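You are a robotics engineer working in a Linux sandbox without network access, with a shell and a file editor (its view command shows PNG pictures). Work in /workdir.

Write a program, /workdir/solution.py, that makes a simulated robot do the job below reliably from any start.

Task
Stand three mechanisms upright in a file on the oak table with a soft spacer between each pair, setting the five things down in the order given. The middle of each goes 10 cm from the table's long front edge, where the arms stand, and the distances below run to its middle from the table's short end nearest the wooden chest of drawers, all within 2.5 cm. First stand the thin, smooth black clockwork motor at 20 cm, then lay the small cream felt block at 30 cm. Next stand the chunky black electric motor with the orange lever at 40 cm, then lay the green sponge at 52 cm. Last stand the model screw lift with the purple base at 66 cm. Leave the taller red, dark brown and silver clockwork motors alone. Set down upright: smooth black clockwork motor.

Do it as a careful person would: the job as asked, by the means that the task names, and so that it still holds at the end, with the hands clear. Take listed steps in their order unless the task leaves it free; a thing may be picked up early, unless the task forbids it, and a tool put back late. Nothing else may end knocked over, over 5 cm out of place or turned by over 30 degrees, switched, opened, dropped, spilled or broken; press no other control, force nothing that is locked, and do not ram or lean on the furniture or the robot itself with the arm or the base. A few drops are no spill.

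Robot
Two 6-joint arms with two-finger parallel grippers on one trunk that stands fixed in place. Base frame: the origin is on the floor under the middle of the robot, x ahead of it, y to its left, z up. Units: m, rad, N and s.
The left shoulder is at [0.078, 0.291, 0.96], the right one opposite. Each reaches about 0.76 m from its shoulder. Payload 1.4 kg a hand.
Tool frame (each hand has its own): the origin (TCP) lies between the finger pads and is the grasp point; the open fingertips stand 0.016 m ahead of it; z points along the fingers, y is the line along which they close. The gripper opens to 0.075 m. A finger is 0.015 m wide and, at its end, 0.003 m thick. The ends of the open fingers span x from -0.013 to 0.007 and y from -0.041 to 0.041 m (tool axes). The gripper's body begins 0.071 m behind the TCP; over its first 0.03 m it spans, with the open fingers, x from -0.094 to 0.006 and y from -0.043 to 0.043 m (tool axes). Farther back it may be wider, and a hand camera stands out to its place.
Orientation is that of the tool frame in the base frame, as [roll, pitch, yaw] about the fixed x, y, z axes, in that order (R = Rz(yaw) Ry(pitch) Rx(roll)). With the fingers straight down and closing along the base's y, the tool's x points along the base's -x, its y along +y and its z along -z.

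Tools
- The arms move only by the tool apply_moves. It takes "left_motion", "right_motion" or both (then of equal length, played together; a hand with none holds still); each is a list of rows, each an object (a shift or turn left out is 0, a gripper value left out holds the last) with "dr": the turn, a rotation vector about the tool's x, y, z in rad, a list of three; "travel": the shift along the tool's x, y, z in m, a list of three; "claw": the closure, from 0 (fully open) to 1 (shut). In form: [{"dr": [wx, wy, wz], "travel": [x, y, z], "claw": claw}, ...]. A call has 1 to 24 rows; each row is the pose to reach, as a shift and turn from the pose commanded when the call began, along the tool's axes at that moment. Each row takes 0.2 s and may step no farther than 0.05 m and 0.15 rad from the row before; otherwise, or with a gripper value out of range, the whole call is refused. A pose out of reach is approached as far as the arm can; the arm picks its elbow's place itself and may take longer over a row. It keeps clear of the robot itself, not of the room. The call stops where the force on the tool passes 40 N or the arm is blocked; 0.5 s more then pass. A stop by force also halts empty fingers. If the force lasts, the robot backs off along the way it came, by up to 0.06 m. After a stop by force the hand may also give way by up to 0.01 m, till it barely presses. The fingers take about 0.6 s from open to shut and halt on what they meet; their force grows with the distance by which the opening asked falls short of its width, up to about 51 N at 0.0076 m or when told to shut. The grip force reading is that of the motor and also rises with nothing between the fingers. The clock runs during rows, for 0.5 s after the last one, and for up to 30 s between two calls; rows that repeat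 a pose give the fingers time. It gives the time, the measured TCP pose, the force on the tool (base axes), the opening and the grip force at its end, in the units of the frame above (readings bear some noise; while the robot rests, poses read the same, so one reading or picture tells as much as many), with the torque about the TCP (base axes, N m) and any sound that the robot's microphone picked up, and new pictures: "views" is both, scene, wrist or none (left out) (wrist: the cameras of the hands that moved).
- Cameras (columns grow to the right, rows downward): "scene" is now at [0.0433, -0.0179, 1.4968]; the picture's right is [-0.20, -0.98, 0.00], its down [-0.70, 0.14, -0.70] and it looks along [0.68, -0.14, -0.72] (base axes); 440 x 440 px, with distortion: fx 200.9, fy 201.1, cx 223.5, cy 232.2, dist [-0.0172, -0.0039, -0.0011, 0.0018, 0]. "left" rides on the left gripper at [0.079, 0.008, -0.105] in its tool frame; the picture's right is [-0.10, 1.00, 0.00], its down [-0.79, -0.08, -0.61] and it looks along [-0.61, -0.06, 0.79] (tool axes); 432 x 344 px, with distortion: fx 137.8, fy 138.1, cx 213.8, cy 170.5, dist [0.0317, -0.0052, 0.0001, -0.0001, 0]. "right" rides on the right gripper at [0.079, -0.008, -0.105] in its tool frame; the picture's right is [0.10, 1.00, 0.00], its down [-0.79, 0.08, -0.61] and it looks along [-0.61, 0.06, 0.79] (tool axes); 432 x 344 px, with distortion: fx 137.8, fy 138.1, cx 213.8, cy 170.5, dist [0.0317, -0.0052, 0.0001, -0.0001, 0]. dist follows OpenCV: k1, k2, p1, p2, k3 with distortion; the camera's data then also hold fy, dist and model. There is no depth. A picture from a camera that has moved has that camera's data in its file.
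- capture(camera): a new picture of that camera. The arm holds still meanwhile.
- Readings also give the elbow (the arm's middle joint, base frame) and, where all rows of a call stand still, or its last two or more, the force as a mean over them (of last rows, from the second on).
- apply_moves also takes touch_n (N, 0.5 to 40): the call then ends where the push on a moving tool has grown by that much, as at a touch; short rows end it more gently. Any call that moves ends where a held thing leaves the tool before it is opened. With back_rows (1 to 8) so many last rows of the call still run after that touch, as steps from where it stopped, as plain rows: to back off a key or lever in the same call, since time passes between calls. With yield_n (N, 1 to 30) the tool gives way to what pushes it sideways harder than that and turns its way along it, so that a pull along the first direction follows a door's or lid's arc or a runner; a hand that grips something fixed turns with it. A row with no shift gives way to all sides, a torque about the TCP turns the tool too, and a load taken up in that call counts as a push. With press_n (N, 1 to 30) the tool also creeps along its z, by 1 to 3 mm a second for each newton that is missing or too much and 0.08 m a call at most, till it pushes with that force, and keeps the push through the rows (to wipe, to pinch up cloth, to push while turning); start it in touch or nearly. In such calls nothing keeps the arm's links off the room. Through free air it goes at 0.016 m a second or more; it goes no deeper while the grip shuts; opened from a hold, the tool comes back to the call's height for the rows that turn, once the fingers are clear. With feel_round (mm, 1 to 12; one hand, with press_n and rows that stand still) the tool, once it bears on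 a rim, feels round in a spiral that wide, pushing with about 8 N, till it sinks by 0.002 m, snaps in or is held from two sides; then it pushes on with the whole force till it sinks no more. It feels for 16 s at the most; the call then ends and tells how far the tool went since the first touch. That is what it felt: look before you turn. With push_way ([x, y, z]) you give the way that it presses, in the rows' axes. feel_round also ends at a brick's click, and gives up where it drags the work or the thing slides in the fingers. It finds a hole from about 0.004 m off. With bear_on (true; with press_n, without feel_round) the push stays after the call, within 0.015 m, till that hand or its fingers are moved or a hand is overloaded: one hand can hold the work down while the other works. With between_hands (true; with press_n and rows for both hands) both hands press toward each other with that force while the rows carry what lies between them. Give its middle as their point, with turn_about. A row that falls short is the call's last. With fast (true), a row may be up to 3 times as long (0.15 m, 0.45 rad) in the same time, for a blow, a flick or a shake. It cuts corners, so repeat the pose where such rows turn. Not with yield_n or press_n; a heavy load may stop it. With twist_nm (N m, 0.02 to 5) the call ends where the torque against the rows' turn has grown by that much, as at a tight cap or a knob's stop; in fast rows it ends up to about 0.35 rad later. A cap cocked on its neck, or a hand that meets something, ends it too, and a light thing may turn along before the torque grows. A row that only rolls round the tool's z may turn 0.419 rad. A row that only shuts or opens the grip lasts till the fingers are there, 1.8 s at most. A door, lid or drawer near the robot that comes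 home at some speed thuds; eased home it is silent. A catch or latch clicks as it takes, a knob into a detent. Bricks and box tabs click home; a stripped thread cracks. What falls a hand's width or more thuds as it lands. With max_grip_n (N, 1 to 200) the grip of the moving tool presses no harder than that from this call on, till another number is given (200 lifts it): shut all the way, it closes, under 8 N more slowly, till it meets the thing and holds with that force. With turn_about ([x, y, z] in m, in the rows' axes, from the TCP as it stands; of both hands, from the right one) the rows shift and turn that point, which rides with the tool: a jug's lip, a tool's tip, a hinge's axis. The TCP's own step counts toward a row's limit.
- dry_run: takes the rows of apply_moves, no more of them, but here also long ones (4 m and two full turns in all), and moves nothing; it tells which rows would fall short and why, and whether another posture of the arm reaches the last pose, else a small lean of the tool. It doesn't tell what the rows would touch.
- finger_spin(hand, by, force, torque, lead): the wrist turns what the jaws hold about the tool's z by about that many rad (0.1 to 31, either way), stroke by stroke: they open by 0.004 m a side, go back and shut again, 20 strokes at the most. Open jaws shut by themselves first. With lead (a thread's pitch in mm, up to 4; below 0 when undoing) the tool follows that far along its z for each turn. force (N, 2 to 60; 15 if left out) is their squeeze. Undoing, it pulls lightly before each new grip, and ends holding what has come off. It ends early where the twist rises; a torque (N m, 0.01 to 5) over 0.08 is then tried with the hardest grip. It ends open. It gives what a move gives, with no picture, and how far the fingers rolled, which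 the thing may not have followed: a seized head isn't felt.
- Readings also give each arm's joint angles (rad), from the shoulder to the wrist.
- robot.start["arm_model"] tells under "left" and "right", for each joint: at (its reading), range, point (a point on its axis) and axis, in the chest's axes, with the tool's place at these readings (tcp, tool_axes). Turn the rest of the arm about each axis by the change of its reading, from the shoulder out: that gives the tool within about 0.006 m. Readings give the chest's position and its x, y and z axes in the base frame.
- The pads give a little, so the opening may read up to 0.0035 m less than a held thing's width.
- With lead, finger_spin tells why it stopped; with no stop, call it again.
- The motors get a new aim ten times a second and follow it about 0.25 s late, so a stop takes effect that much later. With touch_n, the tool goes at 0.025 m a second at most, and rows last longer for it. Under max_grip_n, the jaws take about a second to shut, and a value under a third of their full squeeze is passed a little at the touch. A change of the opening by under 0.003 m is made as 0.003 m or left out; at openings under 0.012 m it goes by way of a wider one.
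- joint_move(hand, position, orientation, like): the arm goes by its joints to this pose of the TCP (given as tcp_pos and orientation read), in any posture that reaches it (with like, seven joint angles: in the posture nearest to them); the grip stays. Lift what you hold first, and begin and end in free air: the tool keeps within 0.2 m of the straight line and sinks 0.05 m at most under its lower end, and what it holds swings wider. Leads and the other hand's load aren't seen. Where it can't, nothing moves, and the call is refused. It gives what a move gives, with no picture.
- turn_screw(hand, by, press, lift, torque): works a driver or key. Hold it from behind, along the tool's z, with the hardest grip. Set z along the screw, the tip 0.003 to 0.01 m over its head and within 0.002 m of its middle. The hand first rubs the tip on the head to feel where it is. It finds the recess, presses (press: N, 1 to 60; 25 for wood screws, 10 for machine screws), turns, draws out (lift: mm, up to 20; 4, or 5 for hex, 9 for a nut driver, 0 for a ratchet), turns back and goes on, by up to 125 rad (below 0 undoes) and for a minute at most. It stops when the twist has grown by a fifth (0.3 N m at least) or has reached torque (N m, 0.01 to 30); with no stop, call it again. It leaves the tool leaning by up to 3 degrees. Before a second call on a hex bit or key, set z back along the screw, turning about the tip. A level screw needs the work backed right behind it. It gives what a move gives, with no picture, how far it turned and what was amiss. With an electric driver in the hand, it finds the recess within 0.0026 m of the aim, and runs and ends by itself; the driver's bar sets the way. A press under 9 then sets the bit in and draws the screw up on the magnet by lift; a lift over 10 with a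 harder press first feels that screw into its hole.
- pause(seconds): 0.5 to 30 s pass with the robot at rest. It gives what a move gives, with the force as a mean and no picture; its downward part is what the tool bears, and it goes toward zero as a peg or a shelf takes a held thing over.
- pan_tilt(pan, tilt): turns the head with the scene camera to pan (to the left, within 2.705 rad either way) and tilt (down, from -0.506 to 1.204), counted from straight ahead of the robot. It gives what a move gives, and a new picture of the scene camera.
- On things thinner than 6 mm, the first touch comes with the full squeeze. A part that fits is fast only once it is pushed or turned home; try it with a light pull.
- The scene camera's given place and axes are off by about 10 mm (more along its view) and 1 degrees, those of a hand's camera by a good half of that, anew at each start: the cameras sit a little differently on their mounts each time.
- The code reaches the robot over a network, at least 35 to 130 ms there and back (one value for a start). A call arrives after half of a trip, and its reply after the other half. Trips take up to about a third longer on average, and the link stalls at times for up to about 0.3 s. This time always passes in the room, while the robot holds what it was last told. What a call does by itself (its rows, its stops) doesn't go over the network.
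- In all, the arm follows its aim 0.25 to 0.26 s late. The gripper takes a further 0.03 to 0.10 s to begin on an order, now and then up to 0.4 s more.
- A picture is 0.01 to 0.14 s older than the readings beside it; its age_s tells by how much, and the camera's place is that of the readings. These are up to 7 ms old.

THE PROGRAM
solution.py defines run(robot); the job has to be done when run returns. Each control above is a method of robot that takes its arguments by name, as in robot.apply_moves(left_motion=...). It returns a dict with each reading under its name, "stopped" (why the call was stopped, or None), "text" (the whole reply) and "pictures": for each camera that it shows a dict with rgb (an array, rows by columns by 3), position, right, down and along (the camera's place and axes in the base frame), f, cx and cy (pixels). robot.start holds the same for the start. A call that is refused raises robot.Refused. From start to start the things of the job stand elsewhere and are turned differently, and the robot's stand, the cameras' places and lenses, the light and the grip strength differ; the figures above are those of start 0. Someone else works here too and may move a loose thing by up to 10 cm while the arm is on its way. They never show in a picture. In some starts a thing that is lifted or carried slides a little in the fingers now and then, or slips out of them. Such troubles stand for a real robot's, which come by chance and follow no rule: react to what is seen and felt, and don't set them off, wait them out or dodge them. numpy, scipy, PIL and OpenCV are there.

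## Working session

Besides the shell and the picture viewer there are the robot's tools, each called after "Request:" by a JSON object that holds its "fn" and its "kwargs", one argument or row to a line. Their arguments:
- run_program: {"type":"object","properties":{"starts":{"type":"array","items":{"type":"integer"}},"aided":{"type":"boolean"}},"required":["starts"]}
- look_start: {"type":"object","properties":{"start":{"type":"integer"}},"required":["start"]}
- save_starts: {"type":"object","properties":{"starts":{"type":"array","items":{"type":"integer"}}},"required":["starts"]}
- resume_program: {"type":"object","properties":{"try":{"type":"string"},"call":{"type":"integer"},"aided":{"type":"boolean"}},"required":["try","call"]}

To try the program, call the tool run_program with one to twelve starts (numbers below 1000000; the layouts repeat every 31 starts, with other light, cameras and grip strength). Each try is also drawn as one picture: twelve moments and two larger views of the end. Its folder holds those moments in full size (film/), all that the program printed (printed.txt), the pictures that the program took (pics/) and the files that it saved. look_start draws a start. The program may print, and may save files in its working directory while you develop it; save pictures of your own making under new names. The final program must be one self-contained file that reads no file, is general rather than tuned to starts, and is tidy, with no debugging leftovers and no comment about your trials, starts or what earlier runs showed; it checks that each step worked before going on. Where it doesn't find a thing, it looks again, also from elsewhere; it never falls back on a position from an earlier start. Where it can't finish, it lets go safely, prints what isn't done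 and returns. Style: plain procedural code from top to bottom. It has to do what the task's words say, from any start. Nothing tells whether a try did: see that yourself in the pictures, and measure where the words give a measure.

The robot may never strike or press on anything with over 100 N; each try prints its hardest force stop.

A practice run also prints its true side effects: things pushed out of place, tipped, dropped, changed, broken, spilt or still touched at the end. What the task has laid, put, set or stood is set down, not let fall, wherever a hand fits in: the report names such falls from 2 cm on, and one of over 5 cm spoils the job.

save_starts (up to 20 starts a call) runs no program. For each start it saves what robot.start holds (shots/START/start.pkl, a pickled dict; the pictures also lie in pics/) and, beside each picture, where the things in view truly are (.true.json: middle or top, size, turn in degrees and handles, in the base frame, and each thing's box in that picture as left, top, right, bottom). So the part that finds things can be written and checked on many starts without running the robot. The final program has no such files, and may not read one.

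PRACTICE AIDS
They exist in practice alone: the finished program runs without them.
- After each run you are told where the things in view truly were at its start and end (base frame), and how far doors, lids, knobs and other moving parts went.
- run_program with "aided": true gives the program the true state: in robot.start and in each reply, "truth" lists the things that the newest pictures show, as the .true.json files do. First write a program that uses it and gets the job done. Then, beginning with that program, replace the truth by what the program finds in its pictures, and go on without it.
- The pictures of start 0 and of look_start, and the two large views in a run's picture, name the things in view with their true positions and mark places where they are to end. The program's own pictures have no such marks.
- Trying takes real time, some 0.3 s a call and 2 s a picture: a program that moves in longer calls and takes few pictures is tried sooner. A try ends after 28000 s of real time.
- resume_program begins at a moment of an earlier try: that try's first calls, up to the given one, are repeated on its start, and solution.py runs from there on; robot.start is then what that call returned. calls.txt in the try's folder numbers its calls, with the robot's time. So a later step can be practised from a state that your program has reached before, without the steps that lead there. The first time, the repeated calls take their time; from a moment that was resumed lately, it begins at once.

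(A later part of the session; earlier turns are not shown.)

```bash
cd /workdir && cat devtail.py && cat t_scene.py && cat parts/f_job.py
```

```text
# ======== dev logging (not in the final file)
import pickle, time, traceback
DBG = {}; LOG = []; _f = open('out.txt', 'w'); _J = {}
np.set_printoptions(precision=3, suppress=True, linewidth=200)
def P(*a): print(*a, file=_f, flush=True)
def mm(v): return '[' + ' '.join(f'{1000*x:.0f}' for x in v) + ']'
def dg(v): return '[' + ' '.join(f'{57.3*x:.1f}' for x in v) + ']'
class Proxy:
    def __init__(s, r): s._r = r; s.n = 0; s.truth = {}
    def __getattr__(s, k):
        v = getattr(s._r, k)
        if k in ('apply_moves', 'joint_move', 'pan_tilt', 'capture', 'pause'):
            def f(**kw):
                s.n += 1
                try: r = v(**kw)
                except s._r.Refused as e: P('  REFUSED', k, e); raise
                for t in r.get('truth', []): s.truth[t['name']] = t
                if r.get('stopped'): P('  STOPPED', s.n, r['stopped'])
                for l in r['text'].split('\n'):
                    if any(w in l for w in ('sound', 'short', 'heard')): P('  TEXT', s.n, l[:200])
                return r
            return f
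        return v
def wrap(name, after):
    g = globals()[name]
    def f(*a, **k):
        t = time.process_time(); r = g(*a, **k); after(r, time.process_time() - t, *a, **k); return r
    globals()[name] = f
def _steer(r, t, job, hand, stance, step=0, trims=0):
    p, R = reading(job, hand); q, Q = as_read(job, hand, stance); e = job['reply']
    P(f"   s{job['robot'].n} {mm(stance[:3])} miss{mm(p-q)} trim{mm(job['trim'][hand][:3])}{dg(job['trim'][hand][3:])} rot{dg(Rot.from_matrix(R@Q.T).as_rotvec())} F{np.round(e[hand+'_contact_force']).astype(int)} w{e[hand+'_grip_width']*1000:.1f}", '' if r else 'FAIL')
def _view(r, t, job, hand):
    e, n = DBG['line']; P(f"  view{len(LOG)} c{job['robot'].n} {hand} err{mm(e[:3])}{dg(e[3:])} n{n}", '' if job['mount'][hand] else 'NOMOUNT')
    c = dict(r, rgb=r['rgb'].astype('u1'), free=r['free'].astype('u1')); del c['grey']
    LOG.append(dict(cam=c, hand=hand, poses={k: v.copy() for k, v in job['poses'].items()}, table=job['table'], read=reading(job, hand), error=job['error'][hand].copy(), n=n, opening=job['reply'][hand+'_grip_width']))
def _refit(r, t, job, cam, name):
    d, m, s = DBG['fit']; LOG[-1].update(name=name, found=job['poses'][name] + d); P(f"  refit {name} d{mm(d[:2])}{dg(d[2:])} match {m:.2f} shown {s:.2f}", 'LOST' if r is None else '')
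def _survey(r, t, job):
    P(f"survey c{job['robot'].n} t{job['reply']['time_s']:.0f}", ' '.join(f"{k[:5]}{mm(v[:2]-job['table'][:2])}{57.3*v[2]:.0f}/{DBG[k]:.2f}" for k, v in job['poses'].items()), r or '')
def _plan(r, t, job, name, goal):
    if r is None: P('plan', name, 'NONE'); return
    g = r['grip']; P(f"plan {name} {t:.0f}s cost {r['cost']:.0f} {r['hand']} pad{mm(g['pad'])} turn/tilt{dg([g['turn'], g['tilt']])} open{g['opening']*1000:.0f} h{r['height']*1000:.0f} stops", [(mm(s[:2]-job['table'][:2]), round(57.3*s[2])) for s in r['stops']])
def _take(r, t, job, name, hand, grip): P(f" take c{job['robot'].n} {name} {r} held {grip.get('held')} pad{mm(grip['pad'])}")
def _carry(r, t, job, name, hand, *a): P(f" carry c{job['robot'].n} {r} w {job['reply'][hand+'_grip_width']}")
for _n, _a in dict(steer=_steer, hand_view=_view, refit=_refit, survey=_survey, plan_transfer=_plan, take=_take, carry=_carry).items(): wrap(_n, _a)
SCN = []
def _find(r, t, cam, table, expected, pull):
    c = dict(cam, rgb=cam['rgb'].astype('u1'), free=cam['free'].astype('u1')); del c['grey']
    SCN.append(dict(cam=c, table=table, pull=pull, expected={k: v.copy() for k, v in expected.items()}, poses={k: v.copy() for k, v in r.items()}))
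wrap('find_things', _find)
wrap('calibrate', lambda r, t, job: P('calibrated', r, mm(job['table']) if r else ''))
_run = run
def run(robot):
    try: _run(Proxy(robot))
    except Exception: P(traceback.format_exc()); print('CRASH')
    finally: pickle.dump(LOG, open('log.pkl', 'wb')); pickle.dump(SCN, open('scenes.pkl', 'wb'))
from ld import *
import time,sys
CAL=pickle.load(open('cal5.pkl','rb')); ims=[]; ERR={n:[] for n in NAMES}
for s in S5:
    L=load(f'005_start{s}'); rs=[r for r in L if r['tag']=='scene']; T=tr(L[:L.index(rs[-1])+1] if 0 else rs); table=CAL[s]['table']
    cam=remounted(camera_of(rs[-1]['pictures']['scene']),CAL[s]['err']); cam['free']=np.ones_like(cam['grey'])
    t0=time.time(); P=find_things(cam,table,dict({k:on_table(table,.1,a)*[1,1,0] for k,a in FILE},scale=table)); o=f'{s:2d} {time.time()-t0:.1f}s'
    for n in NAMES:
        if LONG[n] in P:
            e=(P[LONG[n]]-tpose(T[NAMES[n]],n))*[1000,1000,57.3]; e[2]=(e[2]+90)%180-90; ERR[n].append(e)
            o+=f' |{e[0]:4.0f}{e[1]:4.0f}{e[2]:4.0f} {DBG[LONG[n]]:.2f}'
        else: o+=f' | ---- {DBG.get(LONG[n],0):.2f}'
    print(o,(P.get('scale',np.zeros(3))-table).round(2),round(DBG['scale'],2))
    f=2.5; uv=project(cam,on_table(table,.25,.42)); off=(uv-[110,60]).astype(int)
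    im=cv2.resize(cam['rgb'][off[1]:off[1]+120,off[0]:off[0]+220].astype('u1'),None,fx=f,fy=f,interpolation=cv2.INTER_CUBIC)
    for k in P: wire(im,cam,placed(shape_of(k),P[k]),f,off)
    ims.append(im)
M(ims,3)
for n in ERR: print(n,np.median(ERR[n],0),np.std(ERR[n],0))
# ---------------------------------------------------------------- the job

def sight(job, name, hand, first):
    """Looks at a thing with the hand's camera and sets its pose right. False where it is no longer there."""
    before = job["poses"][name]
    pose = refit(job, hand_view(job, hand), name)
    if pose is None:      # it counts as still there where the head's camera has found it again at this very place
        missed, job["missed"][name] = job["missed"].get(name, np.inf), before
        return np.linalg.norm((missed - before)[:2]) < 0.008
    change, ahead = pose - before, turn_z(job["stance"][hand][3])[:, 0]
    if np.linalg.norm(change[:2]) < 0.014:
        change -= (0.5 if first else 1.0) * (change @ ahead) * ahead     # a low view tells the range poorly
        if first:
            job["error"][hand][1] -= change[1]      # the planks don't show an error along them
            change[1] = 0
    job["poses"][name] = before + change
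    return True


def take(job, name, hand, grip):
    """Closes in on a thing by sight and grips it. False where it has moved or the grip isn't right."""
    def way(i):
        return way_in(name, stance_at(grip, job["poses"][name]))[i]

    looks = (0, 1) if name == "screw lift" else (1, 2)
    if not travel(job, hand, overhead(hand, way(0))):
        return False
    set_fingers(job, hand, grip["opening"])
    for i in (0, 1, 2, 4):
        if not steer(job, hand, way(i), 0.008 if i else 0.03, 2 if i else 0):
            return False
        if i in looks and not sight(job, name, hand, i == looks[0]):
            return False
        if i == looks[1] and not steer(job, hand, way(i), 0.008, 3):
            return False
    pose = job["poses"][name]
    pad = (stance_now(job, hand)[:3] - [pose[0], pose[1], TABLE_Z]) @ turn_z(pose[2])
    across = turn_z(grip["turn"])[:, 1]
    grip["pad"] = pad - across * ((pad - grip["pad"]) @ across)       # the fingers centre the thing between them
    grip["held"] = set_fingers(job, hand, 0.0, THINGS[name]["squeeze"])
    return -(0.04 if name == "sponge" else 0.006) < grip["held"] - grip["width"] < 0.006


def holds(job, hand, grip):
    return job["reply"][hand + "_grip_width"] > 0.5 * grip["held"]


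def carry(job, name, hand, grip, height, stops):
    """Lifts the gripped thing and carries it to just above the last stop. False where it slips out or is held up."""
    start = job["poses"][name]
    legs = [(start, height, 0.006, 4)] + [(pose, height, 0.012, 0) for pose in stops] + [(stops[-1], 0.008, 0.008, 2)]
    stances = [stance_at(grip, pose) + [0, 0, above, 0, 0] for pose, above, _, _ in legs]
    for i, (pose, _, step, trims) in enumerate(legs):
        arrived = steer(job, hand, stances[i], step, trims)
        if not holds(job, hand, grip):
            job["poses"][name] = pose + np.r_[(stance_now(job, hand) - stances[i])[:2], 0]
            return False
        if not arrived and i < len(legs) - 1:
            for stance in stances[:i][::-1]:
                steer(job, hand, stance, 0.012)
            return False
    job["poses"][name] = stops[-1]
    return True


def lower(job, hand, height):
    """Lets the hand sink till the table has taken the load over, which should be with the pads at this height."""
    stance, push = job["stance"][hand].copy(), 0.009
    for _ in range(60):
        stance[2] = stance_now(job, hand)[2]
        job["trim"][hand] = np.array([0, 0, -push, 0, 0, 0])
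        steer(job, hand, stance.copy(), 0.004)
        now, borne = stance_now(job, hand)[2], job["reply"][hand + "_contact_force"][2] > 4.5
        resting = stance[2] - now < 0.0015
        push += 0.004 * resting
        if now < height - 0.004 or (resting and (borne or now < height + 0.003 or push > 0.02)):
            break
    job["trim"][hand] = np.array([0, 0, -0.004, 0, 0, 0])
    steer(job, hand, stance_now(job, hand))


def transfer(job, name, plan):
    """Carries out a plan, lets go and parks the hand. True where the thing was set down at the plan's end."""
    hand, grip = plan["hand"], dict(plan["grip"])
    done = take(job, name, hand, grip) and carry(job, name, hand, grip, plan["height"], plan["stops"])
    if "held" in grip:
        if job["reply"][hand + "_grip_width"] > 0.003:
            lower(job, hand, TABLE_Z + grip["pad"][2])
        set_fingers(job, hand, grip["opening"])
    job["trim"][hand] = np.zeros(6)
    stance = stance_now(job, hand)
    if "held" in grip or name == "screw lift" and stance[4] > LIFT_VIEW_TILT + 0.01:
        stance = stood_off(name, stance)
        steer(job, hand, stance, 0.008, 1)
    steer(job, hand, risen(stance), 0.02)
    steer(job, hand, overhead(hand, stance), 0.03)
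    set_fingers(job, hand, FULL_OPENING)
    travel(job, hand, PARKED[hand])
    return done


def arrange(job):
    """Sets the things down one after the other. Returns why it couldn't go on, or None."""
    if not calibrate(job):
        return "the table's edges weren't found"
    tries = {name: 0 for name, _ in FILE}
    while True:
        missing = survey(job)
        if missing:
            return "can't see the " + " or the ".join(missing)
        for index, (name, _) in enumerate(FILE[:job["done"]]):
            if np.linalg.norm(job["poses"][name][:2] - goal_of(job, name)) > 0.75 * TOLERANCE:
                job["done"] = min(job["done"], index)
        if job["done"] == len(FILE):
            return None
        name = FILE[job["done"]][0]
        tries[name] += 1
        if tries[name] > 8:
            return "the " + name + " wouldn't go to its place"
        plan = plan_transfer(job, name, goal_of(job, name))
        aside = None if plan and plan["cost"] < CRAMPED else plan_room(job, name)
        if aside:
            transfer(job, *aside)
        elif not plan:
            return "there is no clear way to move the " + name
        elif transfer(job, name, plan):
            job["done"] += 1


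def run(robot):
    start = robot.start
    job = dict(robot=robot, reply=start, arms=start["arm_model"], chest=np.array(start["chest position"]),
               poses={}, missed={}, stance={}, done=0,
               error={hand: np.zeros(6) for hand in HANDS}, trim={hand: np.zeros(6) for hand in HANDS},
               mount=dict.fromkeys(HANDS), known=dict.fromkeys(HANDS, False))
    job["aim"] = {hand: reading(job, hand) for hand in HANDS}
    problem = arrange(job)
    if problem:
        print("Not done:", ", ".join(name for name, _ in FILE[job["done"]:]), "-", problem)
    else:
        print("All five things are in their places.")
```

```bash
cd /workdir && cat hdr.py parts/0_const.py parts/e_move.py
```

```text
import functools
import itertools

import cv2
import numpy as np
from scipy import ndimage, optimize
from scipy.spatial.transform import Rotation as Rot

TABLE_Z, TABLE_DEPTH = 0.76, 0.838
PLANK_GAPS = (0.10, 0.26, 0.42, 0.58, 0.742)      # from the table's front edge
STAND_PLATE = (-0.0785, 0.1609, 0.4283, 0.8657)   # back, front, half width, height

# The gripper in the tool's frame. Finger sections: z, span in x, thickness.
FINGER_SECTIONS = ((0.016, (-0.013, 0.007), 0.0035), (-0.015, (-0.031, 0.008), 0.008),
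                   (-0.04, (-0.058, 0.007), 0.021), (-0.06, (-0.092, 0.006), 0.033), (-0.088, (-0.092, 0.006), 0.033))
GRIPPER_BODY = (((-0.094, 0.006), (-0.045, 0.045), (-0.101, -0.068)), ((-0.08, -0.008), (-0.036, 0.036), (-0.22, -0.101)))
CAMERA_STALK = ((-0.008, 0.08), (-0.014, 0.014), (-0.119, -0.107))
CAMERA_HEAD = ((0.085, 0.0, -0.113), (0.012, 0.02, 0.012), -0.66)     # middle, half sizes, turn about y

PAD = np.array([-0.004, 0.0, 0.004])              # the middle of the pads' contact

# What is to be set down, in order, with its distance from the table's end.
FILE = (("clockwork motor", 0.20), ("felt block", 0.30), ("electric motor", 0.40), ("sponge", 0.52),
        ("screw lift", 0.66))
FILE_DEPTH, TOLERANCE = 0.10, 0.025

# Each thing as boxes (spans in x, y, z) about its middle on the table: shape is what has its colour,
# holes is what hides part of that, solid is what the hand has to keep clear of.
# Grips are (x, y, turn of the hand in degrees, width), best first; tips is the fingertips' height.
THINGS = {
    "clockwork motor": dict(
        colour="black", holes=[],
        shape=[((-0.051, 0.047), (-0.0105, -0.0095), (0, 0.076)), ((-0.051, 0.047), (0.0095, 0.0105), (0, 0.076)),
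               ((-0.05, 0.032), (-0.01, 0.01), (0.002, 0.07))],
        solid=[((-0.051, 0.051), (-0.011, 0.011), (0, 0.076)), ((0.017, 0.021), (-0.02, 0.02), (0.068, 0.072)),
               ((0.047, 0.062), (-0.012, 0.0), (0.01, 0.046))],
        grips=[(-0.012, 0, 0, 0.021), (-0.02, 0, 0, 0.021), (-0.012, 0, 180, 0.021)],
        tips=0.044, tilts=range(0, 51, 5), squeeze=200),
    "felt block": dict(
        colour="cream", holes=[],
        shape=[((-0.03, 0.03), (-0.02, 0.02), (0.021, 0.022))],
        solid=[((-0.03, 0.03), (-0.02, 0.02), (0, 0.022))],
        grips=[(x, 0, turn, 0.04) for x in (0, -0.012, 0.012) for turn in (0, 180)]
        + [(0, 0, turn, 0.06) for turn in (90, -90)],
        tips=0.005, tilts=range(0, 51, 5), squeeze=25),
    "electric motor": dict(
        colour="black", holes=[],
        shape=[((-0.05, 0.041), (-0.0175, -0.0165), (0, 0.064)), ((-0.05, 0.041), (0.0165, 0.0175), (0, 0.064)),
               ((-0.044, 0.043), (-0.017, 0.017), (0.008, 0.056)), ((-0.05, 0.041), (-0.031, 0.031), (0, 0.002))],
        solid=[((-0.047, 0.056), (-0.018, 0.018), (0, 0.064)), ((-0.047, 0.043), (-0.033, 0.033), (0, 0.003)),
               ((-0.03, -0.026), (-0.045, 0.027), (0.03, 0.034)), ((0.038, 0.052), (-0.036, 0), (0.034, 0.046)),
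               ((0.006, 0.012), (0, 0.03), (0.052, 0.058))],
        grips=[(-0.019, 0, 0, 0.037)],
        tips=0.042, tilts=range(0, 51, 5), squeeze=200),
    "sponge": dict(
        colour="green", holes=[],
        shape=[((-0.043, 0.047), (-0.03, 0.03), (0.004, 0.032))],
        solid=[((-0.045, 0.045), (-0.03, 0.03), (0, 0.032))],
        grips=[(x, 0, turn + skew, 0.06) for skew in (0, 12, -12) for x in (0, -0.012, 0.012, -0.025, 0.025)
               for turn in (0, 180)],
        tips=0.01, tilts=range(0, 56, 5), squeeze=12),
    "screw lift": dict(
        colour="purple", shape=[((-0.057, 0.057), (-0.07, 0.07), (0, 0.013))],
        holes=[((-0.04, 0.027), (-0.032, 0.032), (0.018, 0.021)), ((0.027, 0.047), (-0.032, 0.032), (0.013, 0.03)),
               ((0.0245, 0.0495), (-0.039, -0.038), (0.013, 0.141)), ((0.0245, 0.0495), (0.038, 0.039), (0.013, 0.141))],
        solid=[((-0.057, 0.057), (-0.07, 0.07), (0, 0.013)), ((-0.04, 0.047), (-0.032, 0.032), (0.013, 0.022)),
               ((0.0245, 0.0495), (-0.039, 0.039), (0.013, 0.032)), ((0.0245, 0.0495), (-0.039, 0.039), (0.137, 0.141)),
               ((0.0245, 0.0495), (-0.039, -0.02), (0.013, 0.141)), ((0.0245, 0.0495), (0.02, 0.039), (0.013, 0.141)),
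               ((0.035, 0.039), (-0.002, 0.002), (0.013, 0.141)), ((0.031, 0.043), (-0.035, 0.005), (0.141, 0.178))],
        grips=[(0.038, y, 0, 0.019) for y in (0.0295, -0.0295)],      # an upright together with its guide rod
        tips=0.055, tilts=(68, 64, 60), squeeze=200),
    "scale": dict(
        colour="black", holes=[],
        shape=[((-0.105, 0.105), (-0.08, 0.08), (0, 0.019))],
        solid=[((-0.105, 0.105), (-0.08, 0.08), (0, 0.021))]),
}
HANDS = {"left": 1, "right": -1}
SHOULDER = (0.078, 0.291)
TRAVEL_Z, FULL_OPENING = 1.01, 0.075
CRAMPED = 36                                      # the cost from which a plan all but touches something
LIFT_VIEW_TILT = 0.91
CARRY_HEIGHTS = (0.012, 0.028, 0.042, 0.06, 0.085, 0.16)
PARKED = {"left": np.array([0.2, 0.62, TRAVEL_Z, 0.52, 0.2]), "right": np.array([0.15, -0.6, TRAVEL_Z, -0.52, 0.2])}
HEAD_VIEWS = ((0.0, 1.0), (0.35, 1.1), (-0.35, 0.9))
# ---------------------------------------------------------------- moving and looking

def reading(job, hand):
    reply = job["reply"]
    return np.array(reply[hand + "_tcp_pos"]), Rot.from_euler("xyz", reply[hand + "_orientation"]).as_matrix()


def stance_now(job, hand):
    """The stance in which the hand truly is, by its readings."""
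    p, R = offset_pose(*reading(job, hand), job["error"][hand])
    return np.r_[p + R @ PAD, job["stance"][hand][3:]]


def offset_pose(p, R, offset):
    return p + offset[:3], Rot.from_rotvec(offset[3:]).as_matrix() @ R


def play(job, hand, rows, **options):
    """Runs rows with one hand. False where they were cut short; the hand's aim is then where it stands."""
    try:
        reply = job["reply"] = job["robot"].apply_moves(**{hand + "_motion": rows}, **options)
        if not reply["stopped"] and "out of reach" not in reply["text"]:
            return True
    except job["robot"].Refused as reason:
        print("A move was refused:", reason)
    job["aim"][hand] = offset_pose(*reading(job, hand), job["trim"][hand])
    return False


def move(job, hand, p, R, step):
    """Takes the hand's aim along a straight line, easing in and out."""
    from_p, from_R = job["aim"][hand]
    shift, turn = (p - from_p) @ from_R, Rot.from_matrix(from_R.T @ R).as_rotvec()
    count = int(np.clip(np.ceil(max(np.linalg.norm(shift), np.linalg.norm(turn) / 3) / step), 1, 23))
    shares = np.minimum(np.arange(1, count + 2) / count, 1)
    shares = shares * shares * (3 - 2 * shares)
    job["aim"][hand] = (p, R)
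    return play(job, hand, [dict(travel=(shift * s).tolist(), dr=(turn * s).tolist()) for s in shares])


def steer(job, hand, stance, step=0.02, trims=0):
    """Brings the hand to a stance, then trims its aim by what the soft joints leave over. False where held up."""
    p, R = as_read(job, hand, stance)
    job["stance"][hand] = stance
    while move(job, hand, *offset_pose(p, R, job["trim"][hand]), step):
        at_p, at_R = reading(job, hand)
        miss = np.r_[p - at_p, Rot.from_matrix(R @ at_R.T).as_rotvec()]
        if trims == 0 or np.linalg.norm(miss * [1, 1.5, 0.8, 0.06, 0.06, 0.06]) < 0.0022:
            return np.linalg.norm(miss[:3]) < 0.03
        job["trim"][hand] = job["trim"][hand] + 0.85 * miss * min(1, 0.018 / np.linalg.norm(miss[:3]))
        trims -= 1
    return False


def travel(job, hand, stance):
    """Swings the empty hand to a stance at travelling height."""
    p, R = as_read(job, hand, stance)
    job["trim"][hand], job["stance"][hand] = np.zeros(6), stance
    try:
        job["reply"] = job["robot"].joint_move(hand=hand, position=p.tolist(), like=job["reply"][hand + "_joint angles"],
                                               orientation=Rot.from_matrix(R).as_euler("xyz").tolist())
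    except job["robot"].Refused:
        return move(job, hand, p, R, 0.03)
    job["aim"][hand] = reading(job, hand) if job["reply"]["stopped"] else (p, R)
    return not job["reply"]["stopped"]


def set_fingers(job, hand, opening, squeeze=200):
    """Opens or shuts the fingers and returns the width at which they then stand."""
    claw = float(np.clip(1 - opening / FULL_OPENING, 0, 1))
    play(job, hand, [dict(claw=claw)] * 3, max_grip_n=squeeze)
    return job["reply"][hand + "_grip_width"]


def hand_view(job, hand):
    """A picture of a hand's camera at its true place. It also renews what is known of the hand's error."""
    play(job, hand, [{}], views="wrist")
    p, R = reading(job, hand)
    cam = camera_of(job["reply"]["pictures"][hand])
    opening = job["reply"][hand + "_grip_width"]
    if job["mount"][hand] is None and opening > FULL_OPENING - 0.001:
        job["mount"][hand] = fit_hand_mount(cam, p, R)
    if job["mount"][hand] is not None:
        cam.update(p=p + R @ job["mount"][hand][0], R=job["mount"][hand][1] @ R.T)
    free = 1.0 - cv2.dilate(silhouette(cam, hand_parts(opening)[:-3] @ R.T + p), np.ones((5, 5), np.uint8))
    cam["free"] = free
    for name, pose in job["poses"].items():
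        cam["free"] = cam["free"] * (1 - covered(shifted(cam, job["error"][hand], p), name, pose))
    error, count = fit_hand_view(cam, p, job["table"], job["error"][hand], 3 if job["known"][hand] else 8)
    if count < 85:
        error, count = max((error, count), fit_hand_view(cam, p, job["table"], job["error"][hand], 6), key=lambda f: f[1])
    DBG["line"] = (error, count)
    if count >= (50 if job["known"][hand] else 80):
        job["error"][hand], job["known"][hand] = error, True
    return dict(shifted(cam, job["error"][hand], p), free=free)


def refit(job, cam, name):
    """A thing's pose in a close view, or None where it no longer stands where it was."""
    pose = job["poses"][name]
    like = likeness(cam, job["table"], THINGS[name]["colour"]) * cam["free"]
    own = covered(cam, name, pose)
    for other, place in job["poses"].items():
        nearer = np.linalg.norm(place[:2] - cam["p"][:2]) < np.linalg.norm(pose[:2] - cam["p"][:2])
        if other != name:
            like[covered(cam, other, place) > (0 if nearer else own)] = 0
    found, match, shown = fit_thing(cam, like.astype(np.float32), name, pose, np.array([0.006, 0.006, 0.06]), 0.008)
    DBG["fit"] = (found - pose, match, shown)
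    if match < 0.35 or np.linalg.norm((found - pose)[:2]) > 0.028 or abs(found[2] - pose[2]) > 0.25:
        return None
    return found


def calibrate(job):
    """Parks the arms, then finds the table and how the head's camera and the hands truly lie."""
    robot = job["robot"]
    for hand in HANDS:
        p, R = reading(job, hand)
        move(job, hand, np.r_[p[:2], max(p[2], TRAVEL_Z)], R, 0.03)
        travel(job, hand, PARKED[hand])
    for aside in (0.0, 0.12, -0.12):
        cams = [camera_of(robot.pan_tilt(pan=pan + aside, tilt=tilt)["pictures"]["scene"]) for pan, tilt in HEAD_VIEWS]
        fit = fit_table(cams) or fit_table(cams[1:])
        if fit:
            job["head_error"], job["table"] = fit
            break
    else:
        return False
    for hand, side in HANDS.items():
        for y, tilt in ((0.2, 0.35), (0.1, 0.55), (0.3, 0.15)):
            if not job["known"][hand] or job["mount"][hand] is None:
                travel(job, hand, np.array([job["table"][0] + 0.1, side * y, TRAVEL_Z, 0, tilt]))
                hand_view(job, hand)
        travel(job, hand, PARKED[hand])
    return True


def survey(job):
    """Finds the things with the head's camera, and missing ones from elsewhere. Returns those still missing."""
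    expected = {name: np.r_[goal_of(job, name), job["table"][2]] for name, _ in FILE}
    expected["scale"] = job["table"]
    expected.update(job["poses"])
    pull, job["poses"] = 1.5 if job["poses"] else 0.5, {}
    for view in HEAD_VIEWS + tuple(HANDS):
        if view in HANDS:
            travel(job, view, np.array([job["table"][0] + 0.08, HANDS[view] * 0.15, TRAVEL_Z, 0, 0.35]))
            cam = hand_view(job, view)
            travel(job, view, PARKED[view])
        else:
            picture = job["robot"].pan_tilt(pan=view[0], tilt=view[1])["pictures"]["scene"]
            cam = remounted(camera_of(picture), job["head_error"])
            cam["free"] = np.ones_like(cam["grey"])
        job["poses"] = {**find_things(cam, job["table"], expected, pull), **job["poses"]}
        missing = [name for name, _ in FILE if name not in job["poses"]]
        if not missing:
            break
    return missing
```

```bash
cd /workdir && cat parts/a_cam.py parts/b_calib.py | head -420
```

```text
# ---------------------------------------------------------------- cameras

def camera_of(picture):
    """A picture of the robot's reply, with its axes as the rows of R."""
    rgb = np.asarray(picture["rgb"], np.float32)
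    return dict(rgb=rgb, grey=rgb.mean(axis=2), p=np.array(picture["position"], float),
                R=Rot.from_matrix([picture["right"], picture["down"], picture["along"]]).as_matrix(),
                f=np.array([picture["f"], picture.get("fy", picture["f"])]),
                c=np.array([picture["cx"], picture["cy"]]), dist=picture.get("dist", np.zeros(5)))


def project(cam, points):
    """Pixels of points; those behind the camera or far off its axis land outside the picture."""
    v = (points - cam["p"]) @ cam["R"].T
    xy = v[..., :2] / np.maximum(v[..., 2:], 1e-3)
    x, y = xy[..., 0], xy[..., 1]
    k1, k2, p1, p2 = cam["dist"][:4]
    r = np.minimum(x * x + y * y, 4.0)
    gain = 1 + k1 * r + k2 * r * r
    skew = np.clip(np.stack([2 * p1 * x * y + p2 * (r + 2 * x * x),
                             p1 * (r + 2 * y * y) + 2 * p2 * x * y], -1), -0.1, 0.1)
    return np.clip((xy * gain[..., None] + skew) * cam["f"] + cam["c"], -3000, 3000)


def shifted(cam, change, pivot=None):
    """The camera shifted by change[:3] and turned by change[3:6] about the pivot."""
    pivot = cam["p"] if pivot is None else pivot
    turn = Rot.from_rotvec(change[3:6]).as_matrix()
    return dict(cam, p=pivot + turn @ (cam["p"] - pivot) + change[:3], R=cam["R"] @ turn.T)


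def sample(image, pixels, outside=0.0):
    uv = pixels.reshape(-1, 2)
    values = ndimage.map_coordinates(image, [uv[:, 1], uv[:, 0]], order=1, cval=outside)
    return values.reshape(pixels.shape[:-1])


def segment(a, b, side, kind, count):
    """Marks along a straight edge: rows of point, direction, darker side and kind (0 step, 1 dark line)."""
    a, b = np.array(a, float), np.array(b, float)
    points = a + np.linspace(0, 1, count)[:, None] * (b - a)
    return np.c_[points, np.tile(np.r_[(b - a) / np.linalg.norm(b - a), side, kind], (count, 1))]


def find_marks(cam, marks, reach):
    """Searches across each mark for its edge. Returns pixels, normals and whether it showed."""
    uv = project(cam, marks[:, :3])
    along = project(cam, marks[:, :3] + 0.002 * marks[:, 3:6]) - uv
    along /= np.linalg.norm(along, axis=1, keepdims=True) + 1e-9
    normal = np.c_[-along[:, 1], along[:, 0]]
    aside = project(cam, marks[:, :3] + 0.002 * marks[:, 6:9]) - uv
    normal *= np.where((aside * normal).sum(1) < 0, -1, 1)[:, None]
    steps = np.arange(-reach, reach + 0.1, 0.5)
    padded = np.arange(-reach - 7, reach + 7.1, 0.5)
    grid = (uv[:, None, None] + padded[None, :, None, None] * normal[:, None, None]
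            + np.arange(-2, 3)[None, None, :, None] * along[:, None, None])
    profile = sample(cam["grey"], grid, np.nan).mean(axis=2)
    sharp, soft = (ndimage.gaussian_filter1d(profile, s, axis=1, truncate=3) for s in (1.5, 4))

    def at(curve, lag):
        return curve[:, 14 + lag:14 + lag + len(steps)]

    thin = (np.minimum(at(sharp, -7), at(sharp, 7)) + (at(sharp, -7) + at(sharp, 7)) / 2) / 2 - at(sharp, 0)
    thick = np.minimum(at(sharp, -13), at(sharp, 13)) - at(soft, 0)
    step = at(sharp, -2) - at(sharp, 2)
    response = np.where(marks[:, 9:] > 0, np.maximum(thin, 0) + np.maximum(thick, 0), step)
    response /= np.maximum(at(sharp, -13), at(sharp, 13)).mean(axis=1, keepdims=True) + 10
    usable = np.isfinite(response).all(axis=1)
    response = np.nan_to_num(response)
    best = np.clip(response.argmax(axis=1), 1, response.shape[1] - 2)
    low, peak, high = (response[np.arange(len(best)), best + i] for i in (-1, 0, 1))
    offset = steps[best] + 0.25 * (high - low) / np.maximum(2 * peak - low - high, 1e-6)
    seen = usable & (peak > 0.06) & (peak >= np.maximum(low, high))
    return uv + offset[:, None] * normal, normal, seen


def fit_marks(model, spread, guess, reaches):
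    """Fits values, spread about zero, so that the marks of model(values) lie on their edges.

    model returns a list of (camera, marks). Returns the values and which marks then agree."""
    values = np.array(guess, float)
    for reach in reaches:
        found = [find_marks(cam, marks, reach) for cam, marks in model(values)]
        pixels, normals, seen = (np.concatenate(part) for part in zip(*found))

        def misses(v):
            uv = np.concatenate([project(cam, marks[:, :3]) for cam, marks in model(v)])
            return ((uv - pixels) * normals).sum(axis=1)

        for _ in range(6):
            miss = misses(values)
            slope = np.array([misses(values + 0.01 * e) - miss for e in np.diag(spread)]).T / 0.01
            weight = seen / (1 + (miss / max(0.6, reach / 4)) ** 2) ** 2
            values -= spread * np.linalg.solve(slope.T @ (slope * weight[:, None]) + np.eye(len(spread)),
                                               slope.T @ (weight * miss) + values / spread)
    return values, seen & (np.abs(misses(values)) < 1.2)
# ---------------------------------------------------------------- the table and the cameras' true places

def turn_z(angle):
    cos, sin = np.cos(angle), np.sin(angle)
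    return np.array([[cos, -sin, 0], [sin, cos, 0], [0, 0, 1]])


def on_table(table, depth, along, height=0.0):
    """Base coordinates of points given from the table's front edge and its end by the drawers."""
    local = np.stack(np.broadcast_arrays(depth, along, height), -1).astype(float)
    return local @ turn_z(table[2]).T + [table[0], table[1], TABLE_Z]


def table_marks(table, count):
    """The gaps between the planks and the rim of the table top."""
    back, left = turn_z(table[2]).T[:2]
    marks = [segment(on_table(table, d, 0.03), on_table(table, d, 1.2), back, 1, count) for d in PLANK_GAPS]
    for depth, side in ((0.0, -back), (TABLE_DEPTH, back)):
        marks.append(segment(on_table(table, depth, 0.03), on_table(table, depth, 1.2), side, 0, count))
    marks.append(segment(on_table(table, 0.02, 0), on_table(table, 0.8, 0), -left, 0, count))
    return np.vstack(marks)


def stand_marks():
    """The rim of the dark plate on which the robot's arms stand."""
    back, front, half, z = STAND_PLATE
    marks = [segment([front, -0.3, z], [front, 0.3, z], [-1, 0, 0], 0, 30)]
    for s in (-1, 1):
        marks.append(segment([back, s * 0.38, z], [back, s * 0.08, z], [1, 0, 0], 0, 12))
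        marks.append(segment([back + 0.01, s * half, z], [back + 0.11, s * half, z], [0, -s, 0], 0, 10))
    return np.vstack(marks)


def remounted(cam, error):
    """The camera with an error of its mount (in its own axes) taken into account."""
    return shifted(cam, np.r_[error[:3] @ cam["R"], error[3:6] @ cam["R"]])


def rough_table(cam):
    """The table's corner and turn, from a view rectified onto the height of its top."""
    step = 0.004
    xs, ys = np.arange(0.1, 1.2, step), np.arange(-0.9, 0.6, step)
    best = (-np.inf, None)
    for yaw in np.radians(np.arange(-9, 9.1, 1.5)):
        top = sample(cam["grey"], project(cam, on_table((0, 0, yaw), xs[:, None], ys[None, :])), np.nan)
        rows = np.nan_to_num(top[:, np.abs(ys - 0.1) < 0.3])
        across = ndimage.gaussian_filter1d(rows.mean(axis=1), 0.8)
        gap = np.minimum(np.roll(across, 4), np.roll(across, -4)) - across
        rise = np.roll(across, -4) - np.roll(across, 4)
        fronts = np.arange(15, 115)
        score = 0.5 * rise[fronts] + sum(gap[fronts + round(d / step)] for d in PLANK_GAPS[:3])
        front = fronts[score.argmax()]
        if score.max() > best[0]:
            strip = top[front + 5:front + 150]
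            end = np.median(np.nan_to_num(strip[:, 6:] - strip[:, :-6]), axis=0).argmax() + 3
            best = (score.max(), np.r_[on_table((0, 0, yaw), xs[front], ys[end])[:2], yaw])
    return best[1]


def fit_table(cams):
    """The head camera's mount error and the table's place, or None where the edges don't agree."""
    spread = np.array([0.01, 0.01, 0.025, 0.017, 0.017, 0.017])
    stand = stand_marks()
    error, _ = fit_marks(lambda v: [(remounted(c, v), stand) for c in cams], spread, np.zeros(6), (16, 8, 4))
    rough = rough_table(remounted(cams[0], error))

    def model(v):
        marks = np.vstack([stand, table_marks(rough + v[6:], 50)])
        return [(remounted(c, v), marks) for c in cams]

    values, agree = fit_marks(model, np.r_[spread, 0.03, 0.03, 0.02], np.r_[error, 0, 0, 0], (6, 3, 2))
    agree = agree.reshape(len(cams), -1).any(axis=0)
    lines = agree[len(stand):].reshape(-1, 50).mean(axis=1)
    if agree[:len(stand)].mean() < 0.5 or min(lines[0], lines[1], lines[-1]) < 0.4:
        return None
    return values[:6], rough + values[6:]


def fit_hand_mount(cam, p, R):
    """A hand camera's place in the tool's frame, set right by the outline of the open fingers."""
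    marks = []
    for s in (-1, 1):
        marks.append(segment([-0.012, s * 0.0375, 0.0065], [-0.0385, s * 0.0375, -0.0335], [0, s, 0], 0, 12))
        marks.append(segment([0.008, s * 0.0402, 0.0075], [0.008, s * 0.0446, -0.0155], [0, -s, 0], 0, 10))
    marks = np.vstack(marks)
    local = dict(cam, p=(cam["p"] - p) @ R, R=cam["R"] @ R)
    spread = np.array([0.005, 0.005, 0.008, 0.005, 0.005, 0.005])
    error, agree = fit_marks(lambda v: [(remounted(local, v), marks)], spread, np.zeros(6), (14, 7, 3, 2))
    local = remounted(local, error)
    return (local["p"], local["R"]) if agree.mean() > 0.8 else None


def silhouette(cam, parts, window=None, zoom=1):
    """A mask of convex parts (corner points each) in the picture, or in a window of it."""
    u0, v0, u1, v1 = window or (0, 0, cam["grey"].shape[1], cam["grey"].shape[0])
    mask = np.zeros(((v1 - v0) * zoom, (u1 - u0) * zoom), np.uint8)
    parts = np.asarray(parts)
    for uv, ahead in zip(project(cam, parts), (parts - cam["p"]) @ cam["R"][2] > 0):
        corners = np.round(((uv - [u0, v0] + 0.5) * zoom - 0.5) * 16).astype(np.int32)
        if ahead.any():
            cv2.fillConvexPoly(mask, cv2.convexHull(corners), 1, cv2.LINE_8, 4)
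    return mask


def box(x, y, z):
    return np.array([[a, b, c] for a in x for b in y for c in z], float)


def hand_parts(opening):
    """Convex parts of the gripper in the tool's frame; the last two are its camera."""
    parts = []
    for s in (-1, 1):
        levels = [box(x, (s * opening / 2, s * (opening / 2 + thick)), (z,)) for z, x, thick in FINGER_SECTIONS]
        parts += [np.vstack(pair) for pair in zip(levels, levels[1:])]
    middle, half, turn = CAMERA_HEAD
    head = Rot.from_euler("y", turn).apply(box(*((-h, h) for h in half))) + middle
    return np.array(parts + [box(*b) for b in GRIPPER_BODY] + [box(*CAMERA_STALK), head])


def fit_hand_view(cam, tcp, table, guess, span):
    """How the hand truly lies off its reading (shift, and turn about the TCP), from the table's lines.

    Turns of up to span about the guess are searched. Also returns how many marks agree."""
    first = shifted(cam, guess, tcp)
    marks = table_marks(table, 240)
    uv = project(first, marks[:, :3])
    run = np.r_[0, np.cumsum(np.linalg.norm(np.diff(uv, axis=0), axis=1))]
    marks = marks[(np.diff(run // 6, prepend=-1) > 0) & (sample(cam["free"], uv) > 0.5)]
    if len(marks) < 30:
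        return guess, 0
    grey = cam["grey"]
    closed = cv2.morphologyEx(grey, cv2.MORPH_CLOSE, np.ones((13, 13), np.uint8))
    ridge = np.clip((closed - grey) / (closed + 10) - 0.08, 0, 0.2) * cv2.erode(wood(cam, closed), np.ones((5, 5)))
    rim = np.hypot(*np.gradient(cv2.GaussianBlur(grey, (0, 0), 1.2))) / (closed + 10)
    near = np.linalg.norm(marks[:, :3] - cam["p"], axis=1) < 0.22
    maps = ((marks[:, 9] == 0, cv2.GaussianBlur(np.minimum(rim, 0.06), (0, 0), 1.5) * 2),
            ((marks[:, 9] > 0) & ~near, cv2.GaussianBlur(ridge, (0, 0), 1.5) * 1.5),
            ((marks[:, 9] > 0) & near, cv2.GaussianBlur(ridge, (0, 0), 4)))
    angles = np.radians(np.arange(-span, span + 0.1))
    turns = np.stack(np.meshgrid(angles, angles, angles, indexing="ij"), -1).reshape(-1, 3)
    matrices = Rot.from_rotvec(guess[3:] + turns).as_matrix()
    score = sum(sample(image * cam["free"], project(cam, (marks[use, :3] - tcp - guess[:3]) @ matrices + tcp)).sum(1)
                for use, image in maps if use.any())
    spread = np.r_[[0.004] * 3, [np.radians(span) / 3] * 3]
    best = (-np.inf, guess, 0)
    for _ in range(4):
        turn = turns[score.argmax()]
        score[np.linalg.norm(turns - turn, axis=1) < np.radians(2.2)] = -1
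        values, agree = fit_marks(lambda v: [(shifted(cam, guess + v, tcp), marks)], spread,
                                  np.r_[0, 0, 0, turn], (6, 3, 2))
        merit = agree.sum() - ((values / spread) ** 2).sum()
        if merit > best[0]:
            best = (merit, guess + values, int(agree.sum()))
    return best[1:]


def wood(cam, closed):
    """1 where the surroundings are as bright and warm as the table top."""
    blurred = cv2.blur(cam["rgb"], (9, 9))
    return ((closed > 80) & (blurred[..., 0] > 1.05 * blurred[..., 2])).astype(np.float32)
```

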